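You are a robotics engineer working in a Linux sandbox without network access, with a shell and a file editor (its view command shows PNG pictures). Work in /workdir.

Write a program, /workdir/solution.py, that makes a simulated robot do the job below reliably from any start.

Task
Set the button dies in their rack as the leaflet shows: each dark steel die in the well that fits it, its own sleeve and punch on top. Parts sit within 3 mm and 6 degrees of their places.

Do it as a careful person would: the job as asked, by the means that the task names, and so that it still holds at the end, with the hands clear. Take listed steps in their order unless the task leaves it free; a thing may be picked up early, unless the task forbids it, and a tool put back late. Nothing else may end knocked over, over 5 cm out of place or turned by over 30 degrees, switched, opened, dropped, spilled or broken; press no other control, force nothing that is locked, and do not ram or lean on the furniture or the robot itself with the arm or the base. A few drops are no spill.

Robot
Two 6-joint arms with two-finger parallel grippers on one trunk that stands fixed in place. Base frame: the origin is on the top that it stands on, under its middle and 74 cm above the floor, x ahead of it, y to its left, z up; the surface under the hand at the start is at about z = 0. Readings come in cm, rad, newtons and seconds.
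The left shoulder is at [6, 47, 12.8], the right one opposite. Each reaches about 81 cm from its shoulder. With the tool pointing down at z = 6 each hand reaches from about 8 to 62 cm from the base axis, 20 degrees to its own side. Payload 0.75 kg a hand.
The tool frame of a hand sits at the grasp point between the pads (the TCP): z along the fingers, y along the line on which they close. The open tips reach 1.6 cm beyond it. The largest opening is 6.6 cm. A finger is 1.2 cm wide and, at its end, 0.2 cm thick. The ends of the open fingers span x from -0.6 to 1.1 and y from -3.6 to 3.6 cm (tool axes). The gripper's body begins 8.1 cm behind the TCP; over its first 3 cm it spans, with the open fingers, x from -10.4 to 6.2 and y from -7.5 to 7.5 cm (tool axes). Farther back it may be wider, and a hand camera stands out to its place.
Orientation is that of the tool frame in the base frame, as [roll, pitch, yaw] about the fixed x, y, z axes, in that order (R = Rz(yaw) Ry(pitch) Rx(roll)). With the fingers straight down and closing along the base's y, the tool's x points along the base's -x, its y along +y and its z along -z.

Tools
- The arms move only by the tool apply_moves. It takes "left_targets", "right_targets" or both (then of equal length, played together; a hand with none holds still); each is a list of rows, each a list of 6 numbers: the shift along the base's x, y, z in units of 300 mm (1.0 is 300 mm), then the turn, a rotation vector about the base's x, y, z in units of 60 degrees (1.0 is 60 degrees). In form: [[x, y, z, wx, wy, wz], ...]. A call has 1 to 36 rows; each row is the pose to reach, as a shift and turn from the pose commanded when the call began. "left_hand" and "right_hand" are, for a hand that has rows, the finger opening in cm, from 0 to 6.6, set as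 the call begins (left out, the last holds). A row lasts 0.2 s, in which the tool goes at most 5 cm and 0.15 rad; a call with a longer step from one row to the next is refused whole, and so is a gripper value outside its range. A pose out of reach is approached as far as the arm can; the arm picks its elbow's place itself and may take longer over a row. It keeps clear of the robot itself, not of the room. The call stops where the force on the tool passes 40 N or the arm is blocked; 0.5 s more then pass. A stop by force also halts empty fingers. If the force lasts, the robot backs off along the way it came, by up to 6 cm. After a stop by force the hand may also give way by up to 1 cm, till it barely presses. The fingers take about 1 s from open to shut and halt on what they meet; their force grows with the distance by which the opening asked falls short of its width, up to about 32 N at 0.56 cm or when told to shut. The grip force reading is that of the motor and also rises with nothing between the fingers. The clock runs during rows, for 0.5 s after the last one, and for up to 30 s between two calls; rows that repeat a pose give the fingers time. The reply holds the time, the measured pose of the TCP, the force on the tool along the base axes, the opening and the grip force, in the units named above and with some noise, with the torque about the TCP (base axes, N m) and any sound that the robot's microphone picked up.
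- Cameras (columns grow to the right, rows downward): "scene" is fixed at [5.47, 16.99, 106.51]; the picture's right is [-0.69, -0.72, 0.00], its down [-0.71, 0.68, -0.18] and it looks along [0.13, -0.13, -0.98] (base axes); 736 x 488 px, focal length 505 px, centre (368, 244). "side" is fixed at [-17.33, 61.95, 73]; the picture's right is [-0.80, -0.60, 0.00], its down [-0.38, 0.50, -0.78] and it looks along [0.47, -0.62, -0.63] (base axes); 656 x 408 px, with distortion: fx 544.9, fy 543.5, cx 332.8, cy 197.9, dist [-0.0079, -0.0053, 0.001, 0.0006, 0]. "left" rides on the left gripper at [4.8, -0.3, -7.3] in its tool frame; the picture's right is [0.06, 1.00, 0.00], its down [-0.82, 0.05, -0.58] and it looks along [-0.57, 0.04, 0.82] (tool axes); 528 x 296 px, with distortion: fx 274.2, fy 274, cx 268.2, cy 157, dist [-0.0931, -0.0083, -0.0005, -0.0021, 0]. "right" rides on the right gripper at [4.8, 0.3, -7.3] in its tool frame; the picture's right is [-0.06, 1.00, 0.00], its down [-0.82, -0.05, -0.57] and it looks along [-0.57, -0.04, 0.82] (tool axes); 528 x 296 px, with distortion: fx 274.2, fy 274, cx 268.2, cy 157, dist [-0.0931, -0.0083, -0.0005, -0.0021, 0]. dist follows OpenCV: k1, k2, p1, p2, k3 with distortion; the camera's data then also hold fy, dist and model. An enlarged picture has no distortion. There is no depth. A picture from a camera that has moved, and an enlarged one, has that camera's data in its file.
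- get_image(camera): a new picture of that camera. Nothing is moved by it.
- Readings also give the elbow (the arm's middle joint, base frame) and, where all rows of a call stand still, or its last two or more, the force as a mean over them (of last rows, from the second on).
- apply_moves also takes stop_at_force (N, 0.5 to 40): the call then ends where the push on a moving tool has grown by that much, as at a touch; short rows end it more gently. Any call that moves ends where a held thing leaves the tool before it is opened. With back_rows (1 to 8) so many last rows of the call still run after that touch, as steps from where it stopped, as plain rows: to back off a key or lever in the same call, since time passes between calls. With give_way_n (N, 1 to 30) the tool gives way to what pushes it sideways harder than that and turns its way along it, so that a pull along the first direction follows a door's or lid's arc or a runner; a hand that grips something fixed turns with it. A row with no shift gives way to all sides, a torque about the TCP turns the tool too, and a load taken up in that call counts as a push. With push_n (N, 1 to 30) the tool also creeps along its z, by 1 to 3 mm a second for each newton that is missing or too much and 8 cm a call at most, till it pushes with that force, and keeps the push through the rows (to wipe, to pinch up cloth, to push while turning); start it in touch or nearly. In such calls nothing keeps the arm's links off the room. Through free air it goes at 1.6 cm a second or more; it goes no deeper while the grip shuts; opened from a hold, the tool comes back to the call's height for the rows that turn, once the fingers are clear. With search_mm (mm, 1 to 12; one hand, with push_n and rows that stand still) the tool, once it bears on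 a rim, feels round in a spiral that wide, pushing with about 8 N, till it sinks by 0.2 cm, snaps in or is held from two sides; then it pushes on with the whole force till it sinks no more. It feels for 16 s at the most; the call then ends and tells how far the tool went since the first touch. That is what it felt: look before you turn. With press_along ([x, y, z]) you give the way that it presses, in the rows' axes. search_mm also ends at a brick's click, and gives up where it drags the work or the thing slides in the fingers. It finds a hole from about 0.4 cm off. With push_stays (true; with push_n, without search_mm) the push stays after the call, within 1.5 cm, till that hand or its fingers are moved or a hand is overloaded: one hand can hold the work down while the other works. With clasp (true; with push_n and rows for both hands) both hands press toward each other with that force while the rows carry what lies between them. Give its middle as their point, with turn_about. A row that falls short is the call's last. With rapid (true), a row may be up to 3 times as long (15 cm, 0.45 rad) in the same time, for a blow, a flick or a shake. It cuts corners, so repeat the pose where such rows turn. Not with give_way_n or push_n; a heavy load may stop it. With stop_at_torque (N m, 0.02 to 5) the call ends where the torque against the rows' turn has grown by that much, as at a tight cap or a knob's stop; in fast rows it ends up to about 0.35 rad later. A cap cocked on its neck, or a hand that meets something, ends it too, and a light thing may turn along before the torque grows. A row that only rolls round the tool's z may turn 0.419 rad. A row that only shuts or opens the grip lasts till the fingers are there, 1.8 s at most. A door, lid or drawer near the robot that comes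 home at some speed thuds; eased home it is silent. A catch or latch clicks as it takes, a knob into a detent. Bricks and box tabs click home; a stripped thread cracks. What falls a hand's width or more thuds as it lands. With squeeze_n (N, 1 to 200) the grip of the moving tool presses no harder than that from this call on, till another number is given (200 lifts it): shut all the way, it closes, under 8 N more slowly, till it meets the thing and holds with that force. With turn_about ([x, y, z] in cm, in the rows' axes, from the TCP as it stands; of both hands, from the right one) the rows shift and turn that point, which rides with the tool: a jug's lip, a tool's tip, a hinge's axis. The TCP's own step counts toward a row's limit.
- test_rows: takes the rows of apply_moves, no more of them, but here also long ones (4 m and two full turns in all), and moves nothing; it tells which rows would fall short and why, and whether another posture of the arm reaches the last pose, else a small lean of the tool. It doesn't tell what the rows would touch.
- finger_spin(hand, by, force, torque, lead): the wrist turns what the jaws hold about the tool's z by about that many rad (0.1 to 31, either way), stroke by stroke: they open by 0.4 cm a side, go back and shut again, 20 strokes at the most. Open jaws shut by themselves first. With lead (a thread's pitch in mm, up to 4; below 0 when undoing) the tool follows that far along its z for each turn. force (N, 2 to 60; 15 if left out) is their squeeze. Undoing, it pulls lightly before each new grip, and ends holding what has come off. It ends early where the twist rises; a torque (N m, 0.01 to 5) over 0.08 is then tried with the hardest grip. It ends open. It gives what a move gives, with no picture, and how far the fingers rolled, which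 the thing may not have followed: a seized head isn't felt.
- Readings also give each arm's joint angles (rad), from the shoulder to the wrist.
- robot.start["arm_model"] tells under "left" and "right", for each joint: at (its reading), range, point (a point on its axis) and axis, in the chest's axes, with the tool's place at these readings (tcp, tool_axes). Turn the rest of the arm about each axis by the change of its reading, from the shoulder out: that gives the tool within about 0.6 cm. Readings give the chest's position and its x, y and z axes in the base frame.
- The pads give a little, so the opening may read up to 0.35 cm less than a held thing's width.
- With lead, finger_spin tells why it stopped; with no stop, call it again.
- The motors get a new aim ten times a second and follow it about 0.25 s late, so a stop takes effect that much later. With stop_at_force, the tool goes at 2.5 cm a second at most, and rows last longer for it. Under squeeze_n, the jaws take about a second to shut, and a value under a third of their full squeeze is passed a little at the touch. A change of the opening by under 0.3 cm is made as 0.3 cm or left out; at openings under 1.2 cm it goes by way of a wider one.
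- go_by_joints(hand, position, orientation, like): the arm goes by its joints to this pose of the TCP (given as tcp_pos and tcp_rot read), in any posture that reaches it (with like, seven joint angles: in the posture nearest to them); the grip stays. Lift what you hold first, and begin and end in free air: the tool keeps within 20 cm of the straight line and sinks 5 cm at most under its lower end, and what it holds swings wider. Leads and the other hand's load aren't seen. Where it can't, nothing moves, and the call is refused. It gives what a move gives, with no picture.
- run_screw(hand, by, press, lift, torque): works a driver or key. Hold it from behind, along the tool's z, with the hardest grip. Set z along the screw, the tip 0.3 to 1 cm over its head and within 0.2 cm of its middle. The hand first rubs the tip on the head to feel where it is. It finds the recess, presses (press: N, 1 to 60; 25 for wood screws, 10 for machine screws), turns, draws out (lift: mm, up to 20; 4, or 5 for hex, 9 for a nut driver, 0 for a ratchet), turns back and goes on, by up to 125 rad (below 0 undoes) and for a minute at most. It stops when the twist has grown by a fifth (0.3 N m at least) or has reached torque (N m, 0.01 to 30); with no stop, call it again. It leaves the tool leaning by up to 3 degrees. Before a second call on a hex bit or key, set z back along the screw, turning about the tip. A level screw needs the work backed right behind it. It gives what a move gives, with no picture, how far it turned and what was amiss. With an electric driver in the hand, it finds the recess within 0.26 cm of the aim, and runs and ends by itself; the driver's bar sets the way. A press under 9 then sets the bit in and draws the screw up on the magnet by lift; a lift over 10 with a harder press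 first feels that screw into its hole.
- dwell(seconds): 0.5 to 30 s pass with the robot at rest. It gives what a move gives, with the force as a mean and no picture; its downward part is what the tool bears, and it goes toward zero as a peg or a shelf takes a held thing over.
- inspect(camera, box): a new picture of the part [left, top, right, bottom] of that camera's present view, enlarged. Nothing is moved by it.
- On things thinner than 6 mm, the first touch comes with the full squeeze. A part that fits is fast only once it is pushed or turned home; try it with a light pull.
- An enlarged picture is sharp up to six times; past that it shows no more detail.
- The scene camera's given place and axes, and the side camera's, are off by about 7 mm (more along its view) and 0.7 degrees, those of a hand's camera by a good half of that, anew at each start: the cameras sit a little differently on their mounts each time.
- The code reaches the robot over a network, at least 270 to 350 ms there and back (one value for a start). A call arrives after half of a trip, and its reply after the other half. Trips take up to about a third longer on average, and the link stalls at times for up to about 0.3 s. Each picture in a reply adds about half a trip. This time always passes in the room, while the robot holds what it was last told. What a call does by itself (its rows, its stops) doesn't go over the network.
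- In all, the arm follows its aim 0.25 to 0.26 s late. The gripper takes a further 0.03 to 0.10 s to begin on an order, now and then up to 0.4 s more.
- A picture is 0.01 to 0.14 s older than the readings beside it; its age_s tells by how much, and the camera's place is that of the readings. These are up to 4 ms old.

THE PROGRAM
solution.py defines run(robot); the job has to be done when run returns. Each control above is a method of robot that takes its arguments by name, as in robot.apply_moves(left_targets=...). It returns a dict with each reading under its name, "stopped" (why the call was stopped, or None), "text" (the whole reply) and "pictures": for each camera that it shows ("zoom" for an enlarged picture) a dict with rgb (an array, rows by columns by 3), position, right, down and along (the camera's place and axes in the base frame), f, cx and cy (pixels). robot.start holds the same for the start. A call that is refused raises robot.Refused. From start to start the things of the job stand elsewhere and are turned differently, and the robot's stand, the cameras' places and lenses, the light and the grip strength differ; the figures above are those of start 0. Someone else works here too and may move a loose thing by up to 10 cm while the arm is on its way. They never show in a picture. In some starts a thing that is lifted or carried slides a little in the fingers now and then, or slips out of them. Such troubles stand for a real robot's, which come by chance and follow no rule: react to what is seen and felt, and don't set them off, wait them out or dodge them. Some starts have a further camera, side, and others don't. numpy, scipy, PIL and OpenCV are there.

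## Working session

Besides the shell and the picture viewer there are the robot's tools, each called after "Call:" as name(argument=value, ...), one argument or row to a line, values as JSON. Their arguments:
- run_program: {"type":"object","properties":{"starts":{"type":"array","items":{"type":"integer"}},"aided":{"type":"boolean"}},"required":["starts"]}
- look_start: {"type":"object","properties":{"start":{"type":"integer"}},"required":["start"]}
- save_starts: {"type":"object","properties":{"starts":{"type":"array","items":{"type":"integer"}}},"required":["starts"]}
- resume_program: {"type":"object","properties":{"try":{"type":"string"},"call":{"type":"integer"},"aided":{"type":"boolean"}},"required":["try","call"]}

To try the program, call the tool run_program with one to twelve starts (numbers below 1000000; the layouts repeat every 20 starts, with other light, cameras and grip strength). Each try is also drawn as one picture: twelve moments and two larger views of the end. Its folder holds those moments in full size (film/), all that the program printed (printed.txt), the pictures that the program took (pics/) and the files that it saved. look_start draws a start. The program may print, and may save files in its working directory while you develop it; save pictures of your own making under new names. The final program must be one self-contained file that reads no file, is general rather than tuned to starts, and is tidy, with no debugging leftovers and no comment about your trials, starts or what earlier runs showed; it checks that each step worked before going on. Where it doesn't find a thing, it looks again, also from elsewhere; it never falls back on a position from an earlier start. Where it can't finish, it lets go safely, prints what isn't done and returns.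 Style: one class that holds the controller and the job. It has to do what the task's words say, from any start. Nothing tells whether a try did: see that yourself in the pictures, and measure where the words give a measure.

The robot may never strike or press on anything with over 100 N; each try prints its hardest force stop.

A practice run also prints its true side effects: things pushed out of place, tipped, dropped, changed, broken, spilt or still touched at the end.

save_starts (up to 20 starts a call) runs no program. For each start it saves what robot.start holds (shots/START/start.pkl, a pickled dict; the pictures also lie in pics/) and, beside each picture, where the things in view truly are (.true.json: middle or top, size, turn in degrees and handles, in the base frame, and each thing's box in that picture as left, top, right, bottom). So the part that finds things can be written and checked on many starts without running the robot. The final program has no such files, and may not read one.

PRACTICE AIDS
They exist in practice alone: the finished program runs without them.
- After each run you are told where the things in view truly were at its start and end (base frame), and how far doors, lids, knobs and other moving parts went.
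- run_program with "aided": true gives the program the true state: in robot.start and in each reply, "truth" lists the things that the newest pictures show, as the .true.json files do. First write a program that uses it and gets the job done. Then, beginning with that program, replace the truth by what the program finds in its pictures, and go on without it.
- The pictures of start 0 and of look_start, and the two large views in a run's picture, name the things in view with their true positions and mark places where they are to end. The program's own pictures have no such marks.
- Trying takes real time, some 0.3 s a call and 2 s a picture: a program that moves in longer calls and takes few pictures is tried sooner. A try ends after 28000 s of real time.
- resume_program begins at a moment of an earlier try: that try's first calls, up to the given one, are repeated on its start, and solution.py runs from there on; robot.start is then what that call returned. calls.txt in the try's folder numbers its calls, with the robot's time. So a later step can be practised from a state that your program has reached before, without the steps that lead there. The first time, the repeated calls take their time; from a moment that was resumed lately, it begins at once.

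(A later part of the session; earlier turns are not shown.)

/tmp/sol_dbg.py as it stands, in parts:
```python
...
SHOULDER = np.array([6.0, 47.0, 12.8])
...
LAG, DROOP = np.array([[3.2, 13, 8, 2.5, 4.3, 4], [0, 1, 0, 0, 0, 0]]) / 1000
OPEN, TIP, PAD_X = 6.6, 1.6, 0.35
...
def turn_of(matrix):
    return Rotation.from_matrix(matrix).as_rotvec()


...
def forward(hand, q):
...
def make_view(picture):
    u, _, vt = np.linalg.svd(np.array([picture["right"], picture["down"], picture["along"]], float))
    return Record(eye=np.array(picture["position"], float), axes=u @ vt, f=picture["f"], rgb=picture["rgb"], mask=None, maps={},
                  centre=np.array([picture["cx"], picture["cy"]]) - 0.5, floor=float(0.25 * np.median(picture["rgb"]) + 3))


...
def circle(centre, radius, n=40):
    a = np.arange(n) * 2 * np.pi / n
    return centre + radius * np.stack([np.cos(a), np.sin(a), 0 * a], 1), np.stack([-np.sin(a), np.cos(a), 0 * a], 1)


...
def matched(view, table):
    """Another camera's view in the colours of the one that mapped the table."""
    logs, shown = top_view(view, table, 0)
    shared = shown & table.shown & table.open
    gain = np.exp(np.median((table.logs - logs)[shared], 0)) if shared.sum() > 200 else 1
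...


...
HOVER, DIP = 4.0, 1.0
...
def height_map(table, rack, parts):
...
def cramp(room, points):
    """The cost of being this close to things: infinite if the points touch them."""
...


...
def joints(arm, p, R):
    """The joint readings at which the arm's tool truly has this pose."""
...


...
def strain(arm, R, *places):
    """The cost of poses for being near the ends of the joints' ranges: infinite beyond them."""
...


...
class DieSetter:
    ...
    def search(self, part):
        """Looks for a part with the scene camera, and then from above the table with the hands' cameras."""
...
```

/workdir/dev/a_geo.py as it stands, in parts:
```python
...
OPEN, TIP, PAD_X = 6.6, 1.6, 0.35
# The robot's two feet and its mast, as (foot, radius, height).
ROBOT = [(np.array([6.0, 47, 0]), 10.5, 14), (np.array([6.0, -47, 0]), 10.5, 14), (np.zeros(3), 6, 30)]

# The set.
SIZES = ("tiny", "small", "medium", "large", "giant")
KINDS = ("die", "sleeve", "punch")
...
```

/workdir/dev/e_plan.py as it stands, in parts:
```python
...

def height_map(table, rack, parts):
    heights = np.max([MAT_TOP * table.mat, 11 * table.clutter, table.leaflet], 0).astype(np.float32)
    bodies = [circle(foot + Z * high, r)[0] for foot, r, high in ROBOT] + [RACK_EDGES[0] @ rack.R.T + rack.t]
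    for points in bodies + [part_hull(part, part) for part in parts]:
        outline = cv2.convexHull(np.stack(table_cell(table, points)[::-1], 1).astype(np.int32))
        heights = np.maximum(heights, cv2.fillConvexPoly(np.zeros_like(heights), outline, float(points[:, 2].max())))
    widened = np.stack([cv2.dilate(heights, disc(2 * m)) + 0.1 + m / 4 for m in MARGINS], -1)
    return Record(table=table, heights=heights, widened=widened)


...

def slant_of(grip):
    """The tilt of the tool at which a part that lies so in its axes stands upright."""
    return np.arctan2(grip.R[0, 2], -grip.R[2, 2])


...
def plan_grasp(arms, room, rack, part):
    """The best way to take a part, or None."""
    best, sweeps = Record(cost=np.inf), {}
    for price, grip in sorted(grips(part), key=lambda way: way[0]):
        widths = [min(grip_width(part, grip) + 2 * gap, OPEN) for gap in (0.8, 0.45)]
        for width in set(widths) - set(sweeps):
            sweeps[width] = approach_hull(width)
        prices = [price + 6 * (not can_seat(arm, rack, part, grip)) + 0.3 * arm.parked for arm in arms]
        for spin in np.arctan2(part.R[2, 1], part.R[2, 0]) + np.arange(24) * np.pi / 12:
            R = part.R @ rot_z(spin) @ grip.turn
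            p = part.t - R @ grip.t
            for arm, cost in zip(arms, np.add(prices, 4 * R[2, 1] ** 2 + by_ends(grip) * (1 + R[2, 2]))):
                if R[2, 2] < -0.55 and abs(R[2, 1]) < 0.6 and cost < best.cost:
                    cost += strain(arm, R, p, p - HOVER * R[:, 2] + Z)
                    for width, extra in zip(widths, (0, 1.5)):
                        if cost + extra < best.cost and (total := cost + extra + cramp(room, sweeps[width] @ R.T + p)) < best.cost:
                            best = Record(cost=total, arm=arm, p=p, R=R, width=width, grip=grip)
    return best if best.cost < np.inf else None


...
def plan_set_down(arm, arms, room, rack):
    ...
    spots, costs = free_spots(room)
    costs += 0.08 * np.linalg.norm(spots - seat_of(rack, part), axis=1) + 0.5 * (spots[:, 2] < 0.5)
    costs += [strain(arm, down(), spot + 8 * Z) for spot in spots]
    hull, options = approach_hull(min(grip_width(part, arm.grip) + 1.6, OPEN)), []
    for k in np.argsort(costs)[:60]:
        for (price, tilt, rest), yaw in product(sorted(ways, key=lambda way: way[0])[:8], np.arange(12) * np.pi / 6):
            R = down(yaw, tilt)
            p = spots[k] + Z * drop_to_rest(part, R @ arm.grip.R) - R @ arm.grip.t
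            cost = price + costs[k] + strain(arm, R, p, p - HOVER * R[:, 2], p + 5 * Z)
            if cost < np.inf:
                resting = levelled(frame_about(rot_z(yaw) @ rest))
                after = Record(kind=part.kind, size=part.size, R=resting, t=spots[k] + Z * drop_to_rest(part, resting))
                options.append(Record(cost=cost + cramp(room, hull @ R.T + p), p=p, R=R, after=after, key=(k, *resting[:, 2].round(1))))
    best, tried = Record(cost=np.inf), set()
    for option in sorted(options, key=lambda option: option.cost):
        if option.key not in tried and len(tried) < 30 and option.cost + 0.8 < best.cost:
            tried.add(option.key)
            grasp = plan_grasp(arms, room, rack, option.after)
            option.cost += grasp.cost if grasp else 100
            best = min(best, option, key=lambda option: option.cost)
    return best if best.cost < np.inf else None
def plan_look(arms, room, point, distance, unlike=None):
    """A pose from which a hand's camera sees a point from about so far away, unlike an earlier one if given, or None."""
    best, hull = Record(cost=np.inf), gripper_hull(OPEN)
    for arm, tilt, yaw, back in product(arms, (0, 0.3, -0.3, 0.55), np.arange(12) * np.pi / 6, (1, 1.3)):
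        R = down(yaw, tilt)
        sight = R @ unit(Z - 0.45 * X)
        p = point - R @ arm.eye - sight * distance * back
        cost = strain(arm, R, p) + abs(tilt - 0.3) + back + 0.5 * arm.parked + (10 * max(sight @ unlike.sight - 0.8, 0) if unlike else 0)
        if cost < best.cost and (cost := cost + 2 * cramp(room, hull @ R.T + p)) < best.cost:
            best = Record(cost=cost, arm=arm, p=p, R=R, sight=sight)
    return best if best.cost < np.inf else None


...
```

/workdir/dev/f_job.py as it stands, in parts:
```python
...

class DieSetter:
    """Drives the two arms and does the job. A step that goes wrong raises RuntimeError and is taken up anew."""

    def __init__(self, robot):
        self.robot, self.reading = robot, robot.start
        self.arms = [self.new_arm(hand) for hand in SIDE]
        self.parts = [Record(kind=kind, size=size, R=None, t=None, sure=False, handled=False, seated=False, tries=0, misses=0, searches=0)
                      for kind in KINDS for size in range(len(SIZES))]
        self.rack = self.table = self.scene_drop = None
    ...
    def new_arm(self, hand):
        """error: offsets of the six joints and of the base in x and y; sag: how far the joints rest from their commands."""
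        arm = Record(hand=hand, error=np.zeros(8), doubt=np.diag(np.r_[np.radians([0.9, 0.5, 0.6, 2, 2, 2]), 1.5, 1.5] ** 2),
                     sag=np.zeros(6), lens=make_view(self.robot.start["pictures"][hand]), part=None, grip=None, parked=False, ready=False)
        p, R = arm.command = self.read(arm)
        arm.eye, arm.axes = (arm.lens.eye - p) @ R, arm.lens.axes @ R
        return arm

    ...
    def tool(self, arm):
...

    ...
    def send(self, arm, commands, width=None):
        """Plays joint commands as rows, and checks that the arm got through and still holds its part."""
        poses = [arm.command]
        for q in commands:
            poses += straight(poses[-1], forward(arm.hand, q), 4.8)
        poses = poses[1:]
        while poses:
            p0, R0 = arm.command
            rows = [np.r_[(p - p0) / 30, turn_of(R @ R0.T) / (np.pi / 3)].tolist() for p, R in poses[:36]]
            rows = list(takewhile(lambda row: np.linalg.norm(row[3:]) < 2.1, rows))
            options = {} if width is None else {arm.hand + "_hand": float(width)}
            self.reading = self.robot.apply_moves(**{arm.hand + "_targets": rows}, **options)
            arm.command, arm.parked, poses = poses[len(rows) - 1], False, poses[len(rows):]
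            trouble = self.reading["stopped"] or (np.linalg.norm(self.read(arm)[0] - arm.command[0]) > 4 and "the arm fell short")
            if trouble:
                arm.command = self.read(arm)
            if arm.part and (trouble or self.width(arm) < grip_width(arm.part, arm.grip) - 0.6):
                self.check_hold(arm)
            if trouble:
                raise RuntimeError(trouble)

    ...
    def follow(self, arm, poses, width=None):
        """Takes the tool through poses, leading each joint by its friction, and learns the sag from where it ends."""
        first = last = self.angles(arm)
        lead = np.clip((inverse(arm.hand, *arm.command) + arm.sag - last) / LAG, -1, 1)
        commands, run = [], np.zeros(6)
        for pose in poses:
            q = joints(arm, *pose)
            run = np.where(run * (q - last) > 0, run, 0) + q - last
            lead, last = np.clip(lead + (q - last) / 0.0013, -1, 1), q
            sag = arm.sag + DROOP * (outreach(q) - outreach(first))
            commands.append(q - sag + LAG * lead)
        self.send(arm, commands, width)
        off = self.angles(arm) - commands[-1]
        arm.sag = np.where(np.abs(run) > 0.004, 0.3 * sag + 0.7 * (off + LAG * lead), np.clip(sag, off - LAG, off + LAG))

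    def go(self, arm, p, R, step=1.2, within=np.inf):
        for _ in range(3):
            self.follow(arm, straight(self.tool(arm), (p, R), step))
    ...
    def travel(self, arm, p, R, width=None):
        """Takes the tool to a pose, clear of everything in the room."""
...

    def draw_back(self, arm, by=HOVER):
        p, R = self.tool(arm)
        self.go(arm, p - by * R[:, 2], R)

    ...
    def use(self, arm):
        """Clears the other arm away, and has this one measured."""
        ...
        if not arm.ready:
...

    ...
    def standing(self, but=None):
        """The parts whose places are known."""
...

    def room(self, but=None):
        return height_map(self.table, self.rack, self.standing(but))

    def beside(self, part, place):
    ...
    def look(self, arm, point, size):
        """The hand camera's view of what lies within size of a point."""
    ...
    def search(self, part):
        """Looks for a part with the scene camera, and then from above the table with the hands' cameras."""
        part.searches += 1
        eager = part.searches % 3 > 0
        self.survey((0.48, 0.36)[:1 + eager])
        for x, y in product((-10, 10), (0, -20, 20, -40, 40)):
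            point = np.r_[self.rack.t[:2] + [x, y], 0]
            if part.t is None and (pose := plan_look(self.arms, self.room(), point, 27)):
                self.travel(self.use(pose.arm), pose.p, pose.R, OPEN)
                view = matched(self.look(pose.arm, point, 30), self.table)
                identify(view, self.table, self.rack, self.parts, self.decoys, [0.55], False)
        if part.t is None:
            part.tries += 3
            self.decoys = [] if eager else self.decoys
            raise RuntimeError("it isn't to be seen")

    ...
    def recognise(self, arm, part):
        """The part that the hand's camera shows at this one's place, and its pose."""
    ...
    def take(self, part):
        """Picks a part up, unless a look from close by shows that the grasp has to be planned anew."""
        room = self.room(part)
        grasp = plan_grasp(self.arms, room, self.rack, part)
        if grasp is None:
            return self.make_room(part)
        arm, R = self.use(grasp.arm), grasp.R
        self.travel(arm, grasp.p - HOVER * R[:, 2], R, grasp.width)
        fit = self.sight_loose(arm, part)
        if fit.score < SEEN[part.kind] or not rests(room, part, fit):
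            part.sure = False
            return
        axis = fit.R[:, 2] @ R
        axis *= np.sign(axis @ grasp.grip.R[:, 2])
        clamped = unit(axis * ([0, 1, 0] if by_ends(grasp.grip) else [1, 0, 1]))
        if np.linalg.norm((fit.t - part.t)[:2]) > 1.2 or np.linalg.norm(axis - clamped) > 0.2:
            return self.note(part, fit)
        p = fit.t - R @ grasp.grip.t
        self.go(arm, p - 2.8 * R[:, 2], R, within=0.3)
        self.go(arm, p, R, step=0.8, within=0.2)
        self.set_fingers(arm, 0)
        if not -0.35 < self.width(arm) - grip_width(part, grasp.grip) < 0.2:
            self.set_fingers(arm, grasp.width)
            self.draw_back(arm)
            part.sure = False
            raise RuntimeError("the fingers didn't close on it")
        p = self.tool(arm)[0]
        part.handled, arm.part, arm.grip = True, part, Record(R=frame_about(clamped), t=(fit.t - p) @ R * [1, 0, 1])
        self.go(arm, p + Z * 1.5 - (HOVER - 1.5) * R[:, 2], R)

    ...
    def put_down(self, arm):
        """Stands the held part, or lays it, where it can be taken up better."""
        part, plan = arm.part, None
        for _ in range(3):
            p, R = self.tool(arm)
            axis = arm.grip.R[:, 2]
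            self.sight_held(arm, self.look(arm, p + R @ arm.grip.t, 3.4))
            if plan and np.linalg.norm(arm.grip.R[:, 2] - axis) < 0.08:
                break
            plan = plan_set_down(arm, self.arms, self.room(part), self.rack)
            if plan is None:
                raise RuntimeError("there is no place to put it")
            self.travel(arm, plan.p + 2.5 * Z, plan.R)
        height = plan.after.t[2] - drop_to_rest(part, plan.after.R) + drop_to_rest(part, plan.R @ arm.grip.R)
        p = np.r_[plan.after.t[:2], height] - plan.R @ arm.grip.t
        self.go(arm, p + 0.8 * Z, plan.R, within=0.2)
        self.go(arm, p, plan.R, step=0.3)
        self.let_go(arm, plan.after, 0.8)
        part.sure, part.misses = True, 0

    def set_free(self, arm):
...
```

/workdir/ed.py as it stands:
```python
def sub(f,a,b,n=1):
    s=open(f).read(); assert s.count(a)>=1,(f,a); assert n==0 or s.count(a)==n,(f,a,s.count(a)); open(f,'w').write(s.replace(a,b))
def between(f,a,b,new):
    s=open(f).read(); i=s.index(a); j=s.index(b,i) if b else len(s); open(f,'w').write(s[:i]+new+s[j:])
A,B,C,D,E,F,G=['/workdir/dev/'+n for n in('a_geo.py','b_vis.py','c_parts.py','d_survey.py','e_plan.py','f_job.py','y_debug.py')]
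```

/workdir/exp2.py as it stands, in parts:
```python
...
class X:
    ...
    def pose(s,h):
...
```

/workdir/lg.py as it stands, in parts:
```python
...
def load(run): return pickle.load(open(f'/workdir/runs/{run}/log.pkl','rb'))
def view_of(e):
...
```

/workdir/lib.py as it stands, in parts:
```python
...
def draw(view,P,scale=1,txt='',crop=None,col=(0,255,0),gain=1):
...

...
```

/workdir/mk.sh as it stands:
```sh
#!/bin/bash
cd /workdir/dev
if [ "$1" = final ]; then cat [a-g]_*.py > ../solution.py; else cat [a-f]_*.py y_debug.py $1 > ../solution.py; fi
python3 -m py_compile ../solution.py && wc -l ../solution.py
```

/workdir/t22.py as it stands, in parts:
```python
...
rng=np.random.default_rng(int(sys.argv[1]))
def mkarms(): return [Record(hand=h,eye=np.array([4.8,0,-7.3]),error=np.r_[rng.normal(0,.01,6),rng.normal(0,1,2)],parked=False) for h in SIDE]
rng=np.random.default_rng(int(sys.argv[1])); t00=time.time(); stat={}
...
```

```bash
cd /workdir; cp /tmp/sol_dbg.py solution.py; python3 - <<'E'
from lg import *
import re
E=[]
for f in glob.glob('runs/02[23]_start*/trace.txt')+glob.glob('runs/018_start*/trace.txt'):
    for l in open(f):
        m=re.search(r'travel (\w) \[(.*?)\] err \[(.*?)\]',l)
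        if m: E.append((np.linalg.norm(np.array(m[3].split(),float)),f[5:17],l[:90].strip()))
E.sort(reverse=True); print(len(E)); [print('%.2f'%e[0],*e[1:]) for e in E[:9]]
S=np.array([e['sag'] for f in glob.glob('runs/02[23]_start*/moves.pkl') if '162' not in f and '145' not in f for e in pickle.load(open(f,'rb'))])
print(np.percentile(S,[0,1,50,99,100],axis=0).round(3))
L=load('023_start167'); e=[e for e in L if e['n']==220][0]; v=view_of(e)
im=cv2.imread('shots/207/pics/000_scene.png'); 
import json
d=json.load(open('shots/207/pics/000_scene.json')); d['rgb']=im[...,::-1].copy(); sv=make_view(d)
P=np.vstack([circle(np.array([6,47,z]),r,60)[0] for z,r in ((0,10.5),(14,10.5))])
a=draw(sv,P,3,'scene',crop=260)
b=draw(v,P+[-2.4,.3,0],1,'hand')
cv2.imwrite('view/a.png',np.hstack([a,cv2.resize(b,(int(b.shape[1]*520/b.shape[0]),520))]))
E
```

```text
2314
3.42 023_start162 250  455.1   travel l [23.54 44.54  4.75] err [ 1.87  1.29 -2.56] tilt 55
3.03 023_start162 175  359.6   travel l [23.54 44.54  4.75] err [-0.45 -0.04  3.  ] tilt 55
2.85 018_start115 700 1658.6   travel r [ 48.08 -25.98   8.28] err [2.14 1.36 1.31] tilt 17
2.43 023_start162 367  635.1   travel l [22 61 27] err [-1.79 -0.84 -1.41] tilt 0
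2.42 023_start162 320  554.2   travel l [31.48 -8.43 10.17] err [1.56 0.6  1.75] tilt 10
2.38 023_start162 466  833.3   travel l [22 61 27] err [-1.73 -0.99 -1.3 ] tilt 0
2.35 023_start162 425  759.6   travel l [21.66  5.86  8.35] err [-0.39 -2.28 -0.39] tilt 0
2.10 023_start166 269  625.2   travel l [ 25.41 -11.36   7.93] err [-0.2   0.73 -1.96] tilt 32
2.05 022_start144 83  172.2   travel l [37.5   0.92  7.94] err [ 0.03  0.35 -2.02] tilt 0
[[-0.03 -0.03 -0.14 -0.04 -0.03 -0.21]
 [-0.02 -0.02 -0.04 -0.02 -0.02 -0.03]
 [-0.01  0.01  0.    0.02  0.01 -0.01]
 [ 0.01  0.04  0.04  0.03  0.06  0.03]
 [ 0.04  0.06  0.05  0.21  0.11  0.05]]
```

View /workdir/view/a.png

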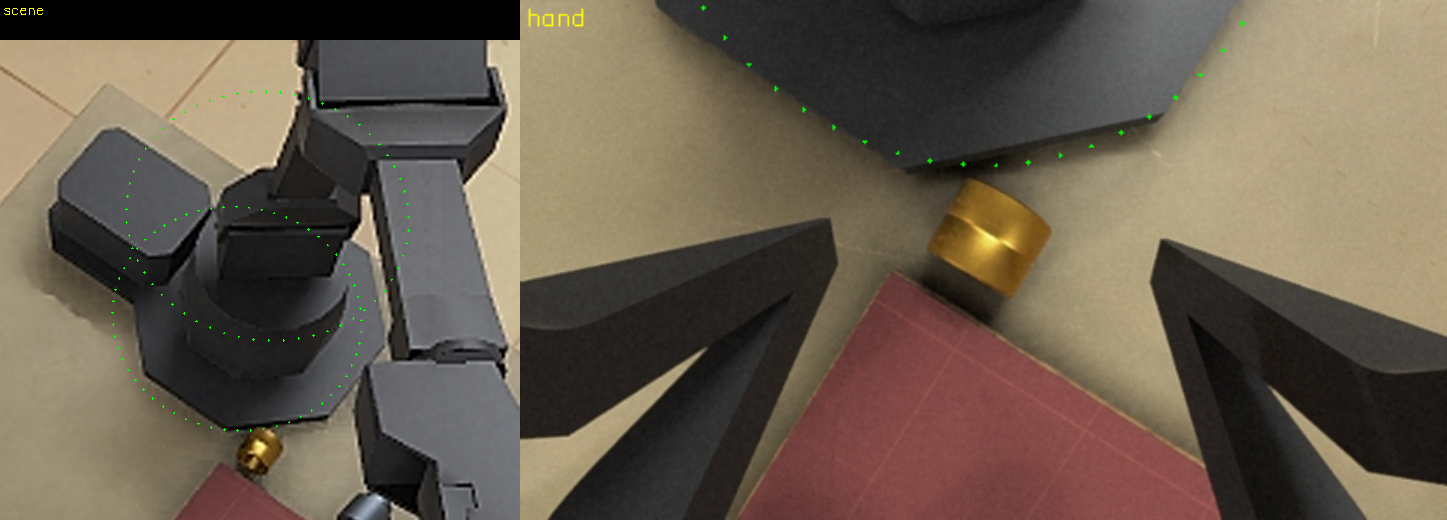

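```bash
cd /workdir; python3 - <<'E'
from ed import *
between(A,"# The robot's two feet and its mast","\n# The set.",'''# The robot's mast, and the plates and columns under its shoulders, as (foot, radius, height).
ROBOT = [(np.zeros(3), 6, 30)] + [(SHOULDER * [1, s, 0], r, high) for s in (1, -1) for r, high in ((10.5, 1.2), (9.5, 14))]
''')
sub(E,'''def height_map(table, rack, parts):
''','''def height_map(table, rack, parts, robot_at):
''')
sub(E,"circle(foot + Z * high, r)[0] for foot, r, high in ROBOT] + [RACK","circle(foot + np.r_[robot_at, high], r)[0] for foot, r, high in ROBOT] + [RACK")
sub(F,'''        return height_map(self.table, self.rack, self.standing(but))
''','''        robot_at = np.mean([arm.error[6:] for arm in self.arms if arm.ready] or [(0, 0)], 0)
        return height_map(self.table, self.rack, self.standing(but), robot_at)
''')
sub(E,'''def slant_of(grip):''','''def staleness(arm, p, R):
    """The cost of a pose for being like those that the arm has tried already."""
    return 3 * sum(np.linalg.norm(p - old.p) < 3 and np.sum(R * old.R) > 2.85 for old in arm.tried)


def slant_of(grip):''')
sub(E,"cost += strain(arm, R, p, p - HOVER * R[:, 2] + Z)","cost += strain(arm, R, p, p - HOVER * R[:, 2] + Z) + staleness(arm, p, R)")
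sub(E,"cost = price + costs[k] + strain(arm, R, p, p - HOVER * R[:, 2], p + 5 * Z)","cost = price + costs[k] + strain(arm, R, p, p - HOVER * R[:, 2], p + 5 * Z) + staleness(arm, p, R)")
sub(E,"options.append(Record(cost=cost + cramp(room, hull @ R.T + p), p=p, R=R, after=after, key=(k, *resting[:, 2].round(1))))",
 "cost += cramp(room, hull @ R.T + p)\n                options.append(Record(cost=cost, arm=arm, p=p, R=R, after=after, key=(k, *resting[:, 2].round(1))))")
sub(E,"        cost = strain(arm, R, p) + abs(tilt - 0.3) + back + 0.5 * arm.parked + (10 * max(sight @ unlike.sight - 0.8, 0) if unlike else 0)\n",
 "        cost = strain(arm, R, p) + staleness(arm, p, R) + abs(tilt - 0.3) + back + 0.5 * arm.parked\n        cost += 10 * max(sight @ unlike.sight - 0.8, 0) if unlike else 0\n")
sub(F,"part=None, grip=None, parked=False, ready=False)","part=None, grip=None, parked=False, ready=False, tried=[])")
sub(F,'''            p0, R0 = arm.command
            rows = [np.r_[(p - p0) / 30, turn_of(R @ R0.T) / (np.pi / 3)].tolist() for p, R in poses[:36]]
            rows = list(takewhile(lambda row: np.linalg.norm(row[3:]) < 2.1, rows))
''','''            rows = list(takewhile(lambda row: np.linalg.norm(row[3:]) < 2.1, rows_for(arm, poses[:36])))
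''')
sub(F,'''class DieSetter:''','''def rows_for(arm, poses):
    p0, R0 = arm.command
    return [np.r_[(p - p0) / 30, turn_of(R @ R0.T) / (np.pi / 3)].tolist() for p, R in poses]


class DieSetter:''')
sub(F,'''np.clip(sag, off - LAG, off + LAG))
''','''np.clip(sag, off - LAG, off + LAG))
        if np.linalg.norm(self.tool(arm)[0] - poses[-1][0]) > 2.6:
            arm.sag = np.zeros(6)
''')
sub(F,'''    def draw_back(self''','''    def approach(self, plan, off=np.zeros(3), width=OPEN):
        """Takes a hand to a place off a planned pose, and asks the robot whether the arm could go on from there."""
        arm = self.use(plan.arm)
        arm.tried.append(plan)
        self.travel(arm, plan.p + off, plan.R, width)
        rows = rows_for(arm, [forward(arm.hand, joints(arm, plan.p, plan.R) - arm.sag)])
        if off.any() and f"{arm.hand} hand would fall short" in self.robot.test_rows(**{arm.hand + "_targets": rows}):
            arm.tried.append(plan)
            raise RuntimeError("the arm can't get there this way")
        return arm

    def draw_back(self''')
sub(F,'''                self.travel(self.use(pose.arm), pose.p, pose.R, OPEN)
                view = matched(self.look(pose.arm, point, 30), self.table)''','''                view = matched(self.look(self.approach(pose), point, 30), self.table)''')
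sub(F,'''                self.travel(self.use(pose.arm), pose.p, pose.R, OPEN)
                found, fit = self.recognise(pose.arm, part)''','''                found, fit = self.recognise(self.approach(pose), part)''')
sub(F,'''        arm, R = self.use(grasp.arm), grasp.R
        self.travel(arm, grasp.p - HOVER * R[:, 2], R, grasp.width)
''','''        arm, R = self.approach(grasp, -HOVER * grasp.R[:, 2], grasp.width), grasp.R
''')
sub(F,"self.travel(arm, plan.p + 2.5 * Z, plan.R)","self.approach(plan, 2.5 * Z, None)")
sub(F,"        part.handled, arm.part, arm.grip = True, part, Record(","        part.handled, arm.tried = True, []\n        arm.part, arm.grip = part, Record(")
sub(F,"        part.sure, part.misses = True, 0\n","        part.sure, part.misses, arm.tried = True, 0, []\n")
E
sed -i 's/parked=False)/parked=False,tried=[],ready=True)/; s/height_map(tb,rack,\(parts\|\[p for p in parts if p is not part\]\))/height_map(tb,rack,\1,(0,0))/g' t22.py t9.py; ./mk.sh; grep -n "def use" -A8 dev/f_job.py
```

```text
1573 ../solution.py
142:    def use(self, arm):
143-        """Clears the other arm away, and has this one measured."""
144-        self.park(self.arms[arm is self.arms[0]])
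145-        if not arm.ready:
146-            self.measure_arm(arm)
147-        return arm
148-
149-    # Seeing.
150-
```

Call:
run_program(
  starts=[162,167,171,172,173,174,175,176,179],
  aided=true,
)

```text
start 162: the program ran to its end; ended at 1013 s after 531 calls; force stops 0; side effects: none; picture: runs/025_start162/film.png
truly, at the start (base frame, cm): tiny button die middle [42.0, 17.3, 2.9], turned -116.0 degrees; tiny die sleeve middle [22.1, 11.6, 2.4], turned 27.0 degrees; tiny die punch middle [25.1, -18.5, 2.6], turned 110.0 degrees; small button die middle [45.9, -29.5, 1.5], turned 93.0 degrees; small die sleeve middle [21.0, 41.6, 1.6], turned -5.0 degrees; small die punch middle [21.1, 16.9, 2.6], turned 45.0 degrees; medium button die middle [27.8, 34.7, 2.9], turned -52.0 degrees; medium die sleeve middle [33.4, -29.6, 2.4], turned 136.0 degrees; medium die punch middle [39.4, -6.4, 2.6], turned 69.0 degrees; large button die middle [41.9, 5.3, 2.9], turned 96.0 degrees; large die sleeve middle [20.2, -5.1, 2.4], turned -98.0 degrees; large die punch middle [33.9, 36.0, 2.6], turned -74.0 degrees; giant button die middle [31.4, -16.0, 2.9], turned 81.0 degrees; giant die sleeve middle [22.4, 25.8, 2.4], turned -35.0 degrees; giant die punch middle [20.1, -27.5, 2.6], turned 84.0 degrees; die rack middle [30.0, 3.0, 2.3], turned -90.0 degrees
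truly, at the end (base frame, cm): tiny button die middle [30.6, 14.4, 3.9], turned -130.0 degrees; tiny die sleeve middle [30.6, 14.4, 5.8], turned -29.0 degrees; tiny die punch middle [30.6, 14.4, 7.1], turned 128.0 degrees; small button die middle [30.5, 9.8, 3.9], turned 113.0 degrees; small die sleeve middle [30.5, 9.7, 5.8], turned -180.0 degrees; small die punch middle [30.5, 9.7, 7.1], turned 15.0 degrees; medium button die middle [30.6, 4.5, 3.9], turned -127.0 degrees; medium die sleeve middle [30.6, 4.5, 5.8], turned -60.0 degrees; medium die punch middle [30.5, 4.5, 7.1], turned 113.0 degrees; large button die middle [30.5, -1.1, 3.9], turned 36.0 degrees; large die sleeve middle [30.5, -1.1, 5.8], turned -99.0 degrees; large die punch middle [30.5, -1.0, 7.1], turned -135.0 degrees; giant button die middle [30.5, -7.2, 3.9], turned 111.0 degrees; giant die sleeve middle [30.5, -7.2, 5.8], turned -65.0 degrees; giant die punch middle [30.4, -7.2, 7.1], turned 128.0 degrees; small t-shirt middle [33.8, -45.0, 3.2], its own corners (two of the hem, then the upper outer ends) [[24.0, -47.9, 0.6], [32.9, -49.2, 0.2], [40.9, -52.2, 0.3], [30.3, -35.6, 0.1]], the middle of its top edge [43.7, -41.5, 1.0], 23% lying open
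146 s: it isn't where it was
204 s: it caught on the rim
388 s: the arm can't get there this way
748 s: it isn't down in its seat
826 s: it isn't down in its seat
850 s: the fingers didn't close on it
All dies, sleeves and punches are in the rack.
calls 531 looks 119 real 1754 cpu 153

start 167: the program ran to its end; ended at 993 s after 524 calls; force stops 0; side effects: none; picture: runs/025_start167/film.png
truly, at the start (base frame, cm): tiny button die middle [25.7, 18.5, 2.9], turned 148.0 degrees; tiny die sleeve middle [32.6, 8.8, 2.4], turned 34.0 degrees; tiny die punch middle [17.8, -19.7, 2.6], turned -160.0 degrees; small button die middle [34.5, -27.0, 2.9], turned 178.0 degrees; small die sleeve middle [13.7, 36.3, 1.6], turned 2.0 degrees; small die punch middle [35.4, -12.4, 2.6], turned -173.0 degrees; medium button die middle [23.8, 36.8, 1.8], turned 176.0 degrees; medium die sleeve middle [17.5, -29.2, 2.4], turned 45.0 degrees; medium die punch middle [17.1, 8.6, 2.6], turned 2.0 degrees; large button die middle [34.3, -2.0, 2.9], turned -90.0 degrees; large die sleeve middle [23.5, -36.2, 2.4], turned 90.0 degrees; large die punch middle [16.3, 23.0, 2.6], turned -132.0 degrees; giant button die middle [25.0, -21.4, 2.9], turned -90.0 degrees; giant die sleeve middle [35.6, 21.7, 2.4], turned -123.0 degrees; giant die punch middle [33.0, -35.0, 2.6], turned -90.0 degrees; button die leaflet middle [50.3, -2.5, 13.3], turned -90.0 degrees
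truly, at the end (base frame, cm): tiny button die middle [25.6, 9.4, 3.9], turned 118.0 degrees; tiny die sleeve middle [25.6, 9.4, 5.8], turned -56.0 degrees; tiny die punch middle [25.6, 9.3, 7.1], turned -144.0 degrees; small button die middle [25.6, 4.7, 3.9], turned -121.0 degrees; small die sleeve middle [25.5, 4.7, 5.8], turned -102.0 degrees; small die punch middle [25.5, 4.7, 7.1], turned -158.0 degrees; medium button die middle [25.6, -0.4, 3.9], turned -98.0 degrees; medium die sleeve middle [25.6, -0.4, 5.8], turned 75.0 degrees; medium die punch middle [25.6, -0.4, 7.1], turned -73.0 degrees; large button die middle [25.6, -6.0, 3.9], turned -135.0 degrees; large die sleeve middle [25.5, -6.0, 5.8], turned -105.0 degrees; large die punch middle [25.5, -6.0, 7.1], turned -162.0 degrees; giant button die middle [25.5, -12.2, 3.9], turned -60.0 degrees; giant die sleeve middle [25.5, -12.2, 5.8], turned 26.0 degrees; giant die punch middle [25.5, -12.2, 7.1], turned -30.0 degrees; small t-shirt middle [28.8, -50.0, 3.2], its own corners (two of the hem, then the upper outer ends) [[19.0, -52.9, 0.6], [27.9, -54.2, 0.2], [35.9, -57.2, 0.3], [25.3, -40.6, 0.1]], the middle of its top edge [38.7, -46.5, 1.0], 23% lying open
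172 s: it caught on the rim
218 s: it isn't where it was
257 s: it slipped out of the fingers
319 s: it caught on the rim
323 s: it doesn't come into line with its seat
670 s: it slipped out of the fingers
All dies, sleeves and punches are in the rack.
calls 524 looks 117 real 1700 cpu 113

start 171: the program ran to its end; ended at 789 s after 431 calls; force stops 0; side effects: none; picture: runs/025_start171/film.png
truly, at the start (base frame, cm): tiny button die middle [46.7, 21.9, 2.9], turned 8.0 degrees; tiny die sleeve middle [43.6, 2.4, 2.4], turned 175.0 degrees; tiny die punch middle [28.1, -2.4, 2.6], turned -13.0 degrees; small button die middle [27.2, -19.1, 2.9], turned -58.0 degrees; small die sleeve middle [25.6, 24.5, 2.4], turned -114.0 degrees; small die punch middle [27.1, -6.9, 2.6], turned -109.0 degrees; medium button die middle [30.1, 32.6, 2.9], turned -116.0 degrees; medium die sleeve middle [42.0, -19.4, 2.4], turned -176.0 degrees; medium die punch middle [49.1, 16.6, 1.6], turned -134.0 degrees; large button die middle [44.3, 8.0, 2.9], turned -90.0 degrees; large die sleeve middle [35.0, -18.2, 2.4], turned -90.0 degrees; large die punch middle [29.5, 40.5, 2.6], turned -26.0 degrees; giant button die middle [35.0, -11.4, 2.9], turned -90.0 degrees; giant die sleeve middle [45.9, 38.1, 2.4], turned 42.0 degrees; giant die punch middle [43.0, -25.0, 2.6], turned -90.0 degrees; die rack middle [35.0, 8.0, 2.3], turned -90.0 degrees
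truly, at the end (base frame, cm): tiny button die middle [35.6, 19.3, 3.9], turned 8.0 degrees; tiny die sleeve middle [35.7, 19.3, 5.8], turned 115.0 degrees; tiny die punch middle [35.7, 19.3, 7.1], turned -73.0 degrees; small button die middle [35.6, 14.7, 3.9], turned -88.0 degrees; small die sleeve middle [35.7, 14.6, 5.8], turned -159.0 degrees; small die punch middle [35.7, 14.6, 7.1], turned -170.0 degrees; medium button die middle [35.6, 9.5, 3.9], turned -176.0 degrees; medium die sleeve middle [35.7, 9.5, 5.8], turned 92.0 degrees; medium die punch middle [35.7, 9.5, 7.1], turned -140.0 degrees; large button die middle [35.6, 3.9, 3.9], turned -45.0 degrees; large die sleeve middle [35.7, 3.9, 5.8], turned -46.0 degrees; large die punch middle [35.7, 3.9, 7.1], turned -100.0 degrees; giant button die middle [35.6, -2.2, 3.9], turned -45.0 degrees; giant die sleeve middle [35.6, -2.1, 5.8], turned -33.0 degrees; giant die punch middle [35.6, -2.1, 7.1], turned -30.0 degrees; small t-shirt middle [38.8, -40.0, 3.2], its own corners (two of the hem, then the upper outer ends) [[29.0, -42.9, 0.6], [37.9, -44.2, 0.2], [45.9, -47.3, 0.3], [35.3, -30.6, 0.1]], the middle of its top edge [48.7, -36.5, 1.0], 23% lying open
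89 s: it caught on the rim
All dies, sleeves and punches are in the rack.
calls 431 looks 102 real 1387 cpu 79

start 172: the program ran to its end; ended at 897 s after 475 calls; force stops 0; side effects: none; picture: runs/025_start172/film.png
truly, at the start (base frame, cm): tiny button die middle [16.6, 16.6, 2.9], turned 10.0 degrees; tiny die sleeve middle [40.0, -16.9, 1.3], turned -90.0 degrees; tiny die punch middle [28.9, -21.7, 2.6], turned 31.0 degrees; small button die middle [36.8, -29.6, 2.9], turned 151.0 degrees; small die sleeve middle [19.1, 22.7, 2.4], turned 34.0 degrees; small die punch middle [35.1, -7.6, 2.6], turned 147.0 degrees; medium button die middle [23.8, 33.1, 2.9], turned -110.0 degrees; medium die sleeve middle [35.7, -35.7, 2.4], turned 108.0 degrees; medium die punch middle [35.8, 8.9, 2.6], turned 151.0 degrees; large button die middle [34.6, 0.4, 2.9], turned 3.0 degrees; large die sleeve middle [25.0, -28.2, 2.4], turned -90.0 degrees; large die punch middle [30.6, 36.4, 1.8], turned 3.0 degrees; giant button die middle [16.1, -16.9, 2.9], turned -149.0 degrees; giant die sleeve middle [33.0, 24.2, 2.4], turned -90.0 degrees; giant die punch middle [17.3, -30.9, 2.6], turned 77.0 degrees; die rack middle [25.0, -2.0, 2.3], turned -90.0 degrees
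truly, at the end (base frame, cm): tiny button die middle [25.6, 9.4, 3.9], turned -5.0 degrees; tiny die sleeve middle [25.6, 9.4, 5.8], turned 61.0 degrees; tiny die punch middle [25.5, 9.5, 7.1], turned 76.0 degrees; small button die middle [25.6, 4.7, 3.9], turned -163.0 degrees; small die sleeve middle [25.5, 4.7, 5.8], turned 4.0 degrees; small die punch middle [25.5, 4.8, 7.1], turned 162.0 degrees; medium button die middle [25.5, -0.4, 3.9], turned -155.0 degrees; medium die sleeve middle [25.5, -0.4, 5.8], turned -176.0 degrees; medium die punch middle [25.5, -0.4, 7.1], turned 136.0 degrees; large button die middle [25.5, -6.1, 3.9], turned -26.0 degrees; large die sleeve middle [25.5, -6.1, 5.8], turned -45.0 degrees; large die punch middle [25.5, -6.1, 7.1], turned 97.0 degrees; giant button die middle [25.5, -12.2, 3.9], turned -118.0 degrees; giant die sleeve middle [25.5, -12.2, 5.8], turned 0.0 degrees; giant die punch middle [25.4, -12.2, 7.1], turned 117.0 degrees; small t-shirt middle [28.8, -50.0, 3.2], its own corners (two of the hem, then the upper outer ends) [[19.0, -52.9, 0.6], [27.9, -54.2, 0.2], [35.9, -57.2, 0.3], [25.3, -40.6, 0.1]], the middle of its top edge [38.7, -46.5, 1.0], 23% lying open
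159 s: it caught on the rim
657 s: it slipped out of the fingers
701 s: it slipped out of the fingers
All dies, sleeves and punches are in the rack.
calls 475 looks 106 real 1535 cpu 101

start 173: the program ran to its end; ended at 898 s after 503 calls; force stops 0; side effects: none; picture: runs/025_start173/film.png
truly, at the start (base frame, cm): tiny button die middle [46.1, -4.7, 2.9], turned -85.0 degrees; tiny die sleeve middle [45.6, 3.2, 2.4], turned 14.0 degrees; tiny die punch middle [46.0, -27.2, 2.6], turned -167.0 degrees; small button die middle [41.0, -33.2, 2.9], turned 176.0 degrees; small die sleeve middle [25.7, -3.4, 2.4], turned -65.0 degrees; small die punch middle [48.9, -12.7, 1.3], turned 78.0 degrees; medium button die middle [27.6, 32.4, 1.8], turned 1.0 degrees; medium die sleeve middle [31.9, -41.0, 2.4], turned 12.0 degrees; medium die punch middle [27.4, 4.1, 2.6], turned 170.0 degrees; large button die middle [45.6, 11.1, 2.9], turned -68.0 degrees; large die sleeve middle [27.4, -34.5, 2.4], turned 66.0 degrees; large die punch middle [47.1, 28.2, 2.6], turned 121.0 degrees; giant button die middle [29.5, -26.4, 2.9], turned 8.0 degrees; giant die sleeve middle [28.6, 21.0, 2.4], turned 151.0 degrees; giant die punch middle [43.0, -40.0, 2.6], turned -90.0 degrees; die rack middle [35.0, -7.0, 2.3], turned -90.0 degrees
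truly, at the end (base frame, cm): tiny button die middle [35.6, 4.4, 3.9], turned -70.0 degrees; tiny die sleeve middle [35.6, 4.4, 5.8], turned -15.0 degrees; tiny die punch middle [35.6, 4.4, 7.1], turned -107.0 degrees; small button die middle [35.6, -0.3, 3.9], turned -153.0 degrees; small die sleeve middle [35.6, -0.3, 5.8], turned -35.0 degrees; small die punch middle [35.6, -0.3, 7.1], turned 18.0 degrees; medium button die middle [35.6, -5.4, 3.9], turned -7.0 degrees; medium die sleeve middle [35.6, -5.5, 5.8], turned 164.0 degrees; medium die punch middle [35.6, -5.5, 7.1], turned -114.0 degrees; large button die middle [35.6, -11.1, 3.9], turned -68.0 degrees; large die sleeve middle [35.6, -11.1, 5.8], turned 126.0 degrees; large die punch middle [35.5, -11.2, 7.1], turned 90.0 degrees; giant button die middle [35.6, -17.3, 3.9], turned 52.0 degrees; giant die sleeve middle [35.6, -17.3, 5.8], turned 122.0 degrees; giant die punch middle [35.6, -17.3, 7.1], turned -15.0 degrees; small t-shirt middle [38.8, -55.0, 3.2], its own corners (two of the hem, then the upper outer ends) [[29.0, -57.9, 0.6], [37.9, -59.2, 0.2], [45.9, -62.3, 0.3], [35.3, -45.6, 0.1]], the middle of its top edge [48.7, -51.5, 1.0], 23% lying open
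630 s: it caught on the rim
All dies, sleeves and punches are in the rack.
calls 503 looks 121 real 1553 cpu 93

start 174: the program ran to its end; ended at 1027 s after 537 calls; force stops 0; side effects: none; picture: runs/025_start174/film.png
truly, at the start (base frame, cm): tiny button die middle [38.3, 22.8, 2.9], turned 56.0 degrees; tiny die sleeve middle [44.8, -9.9, 2.4], turned 86.0 degrees; tiny die punch middle [43.0, -16.4, 2.6], turned -90.0 degrees; small button die middle [39.9, -22.7, 2.9], turned 77.0 degrees; small die sleeve middle [29.1, 29.1, 2.4], turned 82.0 degrees; small die punch middle [44.3, -5.0, 2.6], turned -90.0 degrees; medium button die middle [25.7, 14.7, 2.9], turned 103.0 degrees; medium die sleeve middle [40.2, -30.3, 2.4], turned 170.0 degrees; medium die punch middle [43.6, 19.5, 2.6], turned 159.0 degrees; large button die middle [46.5, 6.4, 2.9], turned -146.0 degrees; large die sleeve middle [46.4, -30.9, 2.4], turned 61.0 degrees; large die punch middle [31.9, 40.6, 1.8], turned 179.0 degrees; giant button die middle [35.0, -16.4, 2.9], turned -90.0 degrees; giant die sleeve middle [42.0, 40.1, 2.0], turned -31.0 degrees; giant die punch middle [28.5, -26.5, 2.6], turned -154.0 degrees; die rack middle [35.0, 3.0, 2.3], turned -90.0 degrees
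truly, at the end (base frame, cm): tiny button die middle [35.6, 14.3, 3.9], turned -5.0 degrees; tiny die sleeve middle [35.6, 14.3, 5.8], turned 45.0 degrees; tiny die punch middle [35.6, 14.3, 7.1], turned -75.0 degrees; small button die middle [35.6, 9.7, 3.9], turned 78.0 degrees; small die sleeve middle [35.6, 9.6, 5.8], turned 38.0 degrees; small die punch middle [35.6, 9.6, 7.1], turned 44.0 degrees; medium button die middle [35.6, 4.6, 3.9], turned 58.0 degrees; medium die sleeve middle [35.5, 4.6, 5.8], turned -25.0 degrees; medium die punch middle [35.5, 4.6, 7.1], turned 129.0 degrees; large button die middle [35.5, -1.1, 3.9], turned -55.0 degrees; large die sleeve middle [35.5, -1.1, 5.8], turned 136.0 degrees; large die punch middle [35.5, -1.0, 7.1], turned 170.0 degrees; giant button die middle [35.6, -7.2, 3.9], turned -60.0 degrees; giant die sleeve middle [35.6, -7.2, 5.8], turned 10.0 degrees; giant die punch middle [35.5, -7.3, 7.1], turned -94.0 degrees; small t-shirt middle [38.8, -45.0, 3.2], its own corners (two of the hem, then the upper outer ends) [[29.0, -47.9, 0.6], [37.9, -49.2, 0.2], [45.9, -52.3, 0.3], [35.3, -35.6, 0.1]], the middle of its top edge [48.7, -41.5, 1.0], 23% lying open
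337 s: it isn't where it was
All dies, sleeves and punches are in the rack.
calls 537 looks 115 real 1715 cpu 109

start 175: the program ran to its end; ended at 770 s after 430 calls; force stops 0; side effects: none; picture: runs/025_start175/film.png
truly, at the start (base frame, cm): tiny button die middle [47.0, 13.9, 2.9], turned 29.0 degrees; tiny die sleeve middle [46.7, 8.2, 2.4], turned 97.0 degrees; tiny die punch middle [46.0, -4.5, 2.6], turned -50.0 degrees; small button die middle [43.6, -14.4, 2.9], turned -36.0 degrees; small die sleeve middle [30.5, 40.0, 2.4], turned -177.0 degrees; small die punch middle [43.2, 3.2, 2.6], turned -89.0 degrees; medium button die middle [25.5, 37.6, 2.9], turned -14.0 degrees; medium die sleeve middle [38.9, -24.2, 2.4], turned -54.0 degrees; medium die punch middle [27.2, 8.1, 2.6], turned -169.0 degrees; large button die middle [27.7, 29.6, 2.9], turned -105.0 degrees; large die sleeve middle [26.2, -22.4, 2.4], turned 33.0 degrees; large die punch middle [46.8, 30.9, 2.6], turned -106.0 degrees; giant button die middle [28.1, -13.6, 2.9], turned 121.0 degrees; giant die sleeve middle [38.3, 34.1, 2.4], turned -12.0 degrees; giant die punch middle [50.1, -25.2, 2.0], turned -94.0 degrees; die rack middle [35.0, 8.0, 2.3], turned -90.0 degrees
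truly, at the end (base frame, cm): tiny button die middle [35.6, 19.3, 3.9], turned 32.0 degrees; tiny die sleeve middle [35.6, 19.3, 5.8], turned 96.0 degrees; tiny die punch middle [35.6, 19.4, 7.1], turned -66.0 degrees; small button die middle [35.6, 14.7, 3.9], turned -52.0 degrees; small die sleeve middle [35.6, 14.7, 5.8], turned 107.0 degrees; small die punch middle [35.6, 14.7, 7.1], turned 15.0 degrees; medium button die middle [35.6, 9.6, 3.9], turned -90.0 degrees; medium die sleeve middle [35.6, 9.5, 5.8], turned 80.0 degrees; medium die punch middle [35.6, 9.5, 7.1], turned 115.0 degrees; large button die middle [35.7, 3.9, 3.9], turned -150.0 degrees; large die sleeve middle [35.6, 3.9, 5.8], turned 76.0 degrees; large die punch middle [35.6, 3.9, 7.1], turned -122.0 degrees; giant button die middle [35.6, -2.3, 3.9], turned 150.0 degrees; giant die sleeve middle [35.6, -2.2, 5.8], turned -87.0 degrees; giant die punch middle [35.5, -2.2, 7.1], turned 59.0 degrees; small t-shirt middle [38.8, -40.0, 3.2], its own corners (two of the hem, then the upper outer ends) [[29.0, -42.9, 0.6], [37.9, -44.2, 0.2], [45.9, -47.3, 0.3], [35.3, -30.6, 0.1]], the middle of its top edge [48.7, -36.5, 1.0], 23% lying open
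267 s: it caught on the rim
All dies, sleeves and punches are in the rack.
calls 430 looks 103 real 1342 cpu 70

start 176: the program ran to its end; ended at 1013 s after 554 calls; force stops 0; side effects: none; picture: runs/025_start176/film.png
truly, at the start (base frame, cm): tiny button die middle [26.5, 18.4, 2.9], turned 64.0 degrees; tiny die sleeve middle [27.2, 5.5, 2.4], turned -16.0 degrees; tiny die punch middle [42.6, -15.7, 2.6], turned 167.0 degrees; small button die middle [43.0, -28.2, 2.9], turned -90.0 degrees; small die sleeve middle [34.5, 22.8, 2.4], turned 122.0 degrees; small die punch middle [44.0, 17.8, 2.6], turned 73.0 degrees; medium button die middle [25.5, 24.1, 2.9], turned -93.0 degrees; medium die sleeve middle [34.4, -30.5, 2.4], turned 135.0 degrees; medium die punch middle [43.1, 9.5, 2.6], turned -14.0 degrees; large button die middle [44.3, -2.0, 2.9], turned -90.0 degrees; large die sleeve middle [25.7, -26.2, 2.4], turned -79.0 degrees; large die punch middle [50.5, 34.1, 1.8], turned -33.0 degrees; giant button die middle [35.0, -21.4, 2.9], turned -90.0 degrees; giant die sleeve middle [31.1, 30.4, 2.4], turned 156.0 degrees; giant die punch middle [46.8, -34.2, 2.6], turned -141.0 degrees; die rack middle [35.0, -2.0, 2.3], turned -90.0 degrees
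truly, at the end (base frame, cm): tiny button die middle [35.6, 9.4, 3.9], turned 35.0 degrees; tiny die sleeve middle [35.6, 9.4, 5.8], turned -105.0 degrees; tiny die punch middle [35.5, 9.4, 7.1], turned -177.0 degrees; small button die middle [35.6, 4.7, 3.9], turned 0.0 degrees; small die sleeve middle [35.6, 4.7, 5.8], turned 77.0 degrees; small die punch middle [35.6, 4.8, 7.1], turned 43.0 degrees; medium button die middle [35.6, -0.5, 3.9], turned -138.0 degrees; medium die sleeve middle [35.6, -0.5, 5.8], turned -165.0 degrees; medium die punch middle [35.5, -0.5, 7.1], turned -55.0 degrees; large button die middle [35.6, -6.0, 3.9], turned -45.0 degrees; large die sleeve middle [35.6, -6.0, 5.8], turned -33.0 degrees; large die punch middle [35.6, -6.0, 7.1], turned -8.0 degrees; giant button die middle [35.6, -12.2, 3.9], turned -59.0 degrees; giant die sleeve middle [35.6, -12.1, 5.8], turned -143.0 degrees; giant die punch middle [35.6, -12.1, 7.1], turned -66.0 degrees; small t-shirt middle [38.8, -50.0, 3.2], its own corners (two of the hem, then the upper outer ends) [[29.0, -52.9, 0.6], [37.9, -54.2, 0.2], [45.9, -57.3, 0.3], [35.3, -40.6, 0.1]], the middle of its top edge [48.7, -46.5, 1.0], 23% lying open
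98 s: it caught on the rim
228 s: it caught on the rim
590 s: it slipped out of the fingers
642 s: it slipped out of the fingers
767 s: it isn't where it was
All dies, sleeves and punches are in the rack.
calls 554 looks 117 real 1687 cpu 104

start 179: the program ran to its end; ended at 1086 s after 531 calls; force stops 0; side effects: none; picture: runs/025_start179/film.png
truly, at the start (base frame, cm): tiny button die middle [35.0, 22.4, 2.9], turned -90.0 degrees; tiny die sleeve middle [26.7, -6.5, 2.4], turned -36.0 degrees; tiny die punch middle [45.2, -4.1, 2.6], turned -93.0 degrees; small button die middle [29.1, -28.5, 2.9], turned 97.0 degrees; small die sleeve middle [41.3, 42.2, 1.5], turned -6.0 degrees; small die punch middle [27.4, 5.1, 2.6], turned -152.0 degrees; medium button die middle [28.9, 25.8, 2.9], turned 40.0 degrees; medium die sleeve middle [45.0, -19.3, 2.4], turned 56.0 degrees; medium die punch middle [43.7, 20.8, 2.6], turned 175.0 degrees; large button die middle [44.1, 11.6, 2.9], turned 80.0 degrees; large die sleeve middle [36.2, -26.3, 2.4], turned 35.0 degrees; large die punch middle [28.4, 37.4, 2.6], turned -145.0 degrees; giant button die middle [33.7, -18.6, 2.9], turned 31.0 degrees; giant die sleeve middle [47.0, 31.1, 2.4], turned 119.0 degrees; giant die punch middle [25.8, -22.0, 2.6], turned 45.0 degrees; die rack middle [35.0, 3.0, 2.3], turned -90.0 degrees
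truly, at the end (base frame, cm): tiny button die middle [35.6, 14.4, 3.9], turned -134.0 degrees; tiny die sleeve middle [35.5, 14.3, 5.8], turned -153.0 degrees; tiny die punch middle [35.5, 14.4, 7.1], turned -123.0 degrees; small button die middle [35.6, 9.8, 3.9], turned 82.0 degrees; small die sleeve middle [35.6, 9.7, 5.8], turned -30.0 degrees; small die punch middle [35.5, 9.7, 7.1], turned 99.0 degrees; medium button die middle [35.6, 4.6, 3.9], turned -5.0 degrees; medium die sleeve middle [35.6, 4.6, 5.8], turned 133.0 degrees; medium die punch middle [35.6, 4.6, 7.1], turned 116.0 degrees; large button die middle [35.5, -1.1, 3.9], turned 6.0 degrees; large die sleeve middle [35.5, -1.1, 5.8], turned 96.0 degrees; large die punch middle [35.5, -1.0, 7.1], turned 141.0 degrees; giant button die middle [35.6, -7.2, 3.9], turned 76.0 degrees; giant die sleeve middle [35.5, -7.3, 5.8], turned 105.0 degrees; giant die punch middle [35.5, -7.3, 7.1], turned 95.0 degrees; small t-shirt middle [38.8, -45.0, 3.2], its own corners (two of the hem, then the upper outer ends) [[29.0, -47.9, 0.6], [37.9, -49.2, 0.2], [45.9, -52.3, 0.3], [35.3, -35.6, 0.1]], the middle of its top edge [48.7, -41.5, 1.0], 23% lying open
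86 s: it caught on the rim
542 s: it slipped out of the fingers
603 s: it slipped out of the fingers
783 s: it slipped out of the fingers
943 s: it slipped out of the fingers
1011 s: it isn't where it was
All dies, sleeves and punches are in the rack.
calls 531 looks 114 real 1755 cpu 149
```

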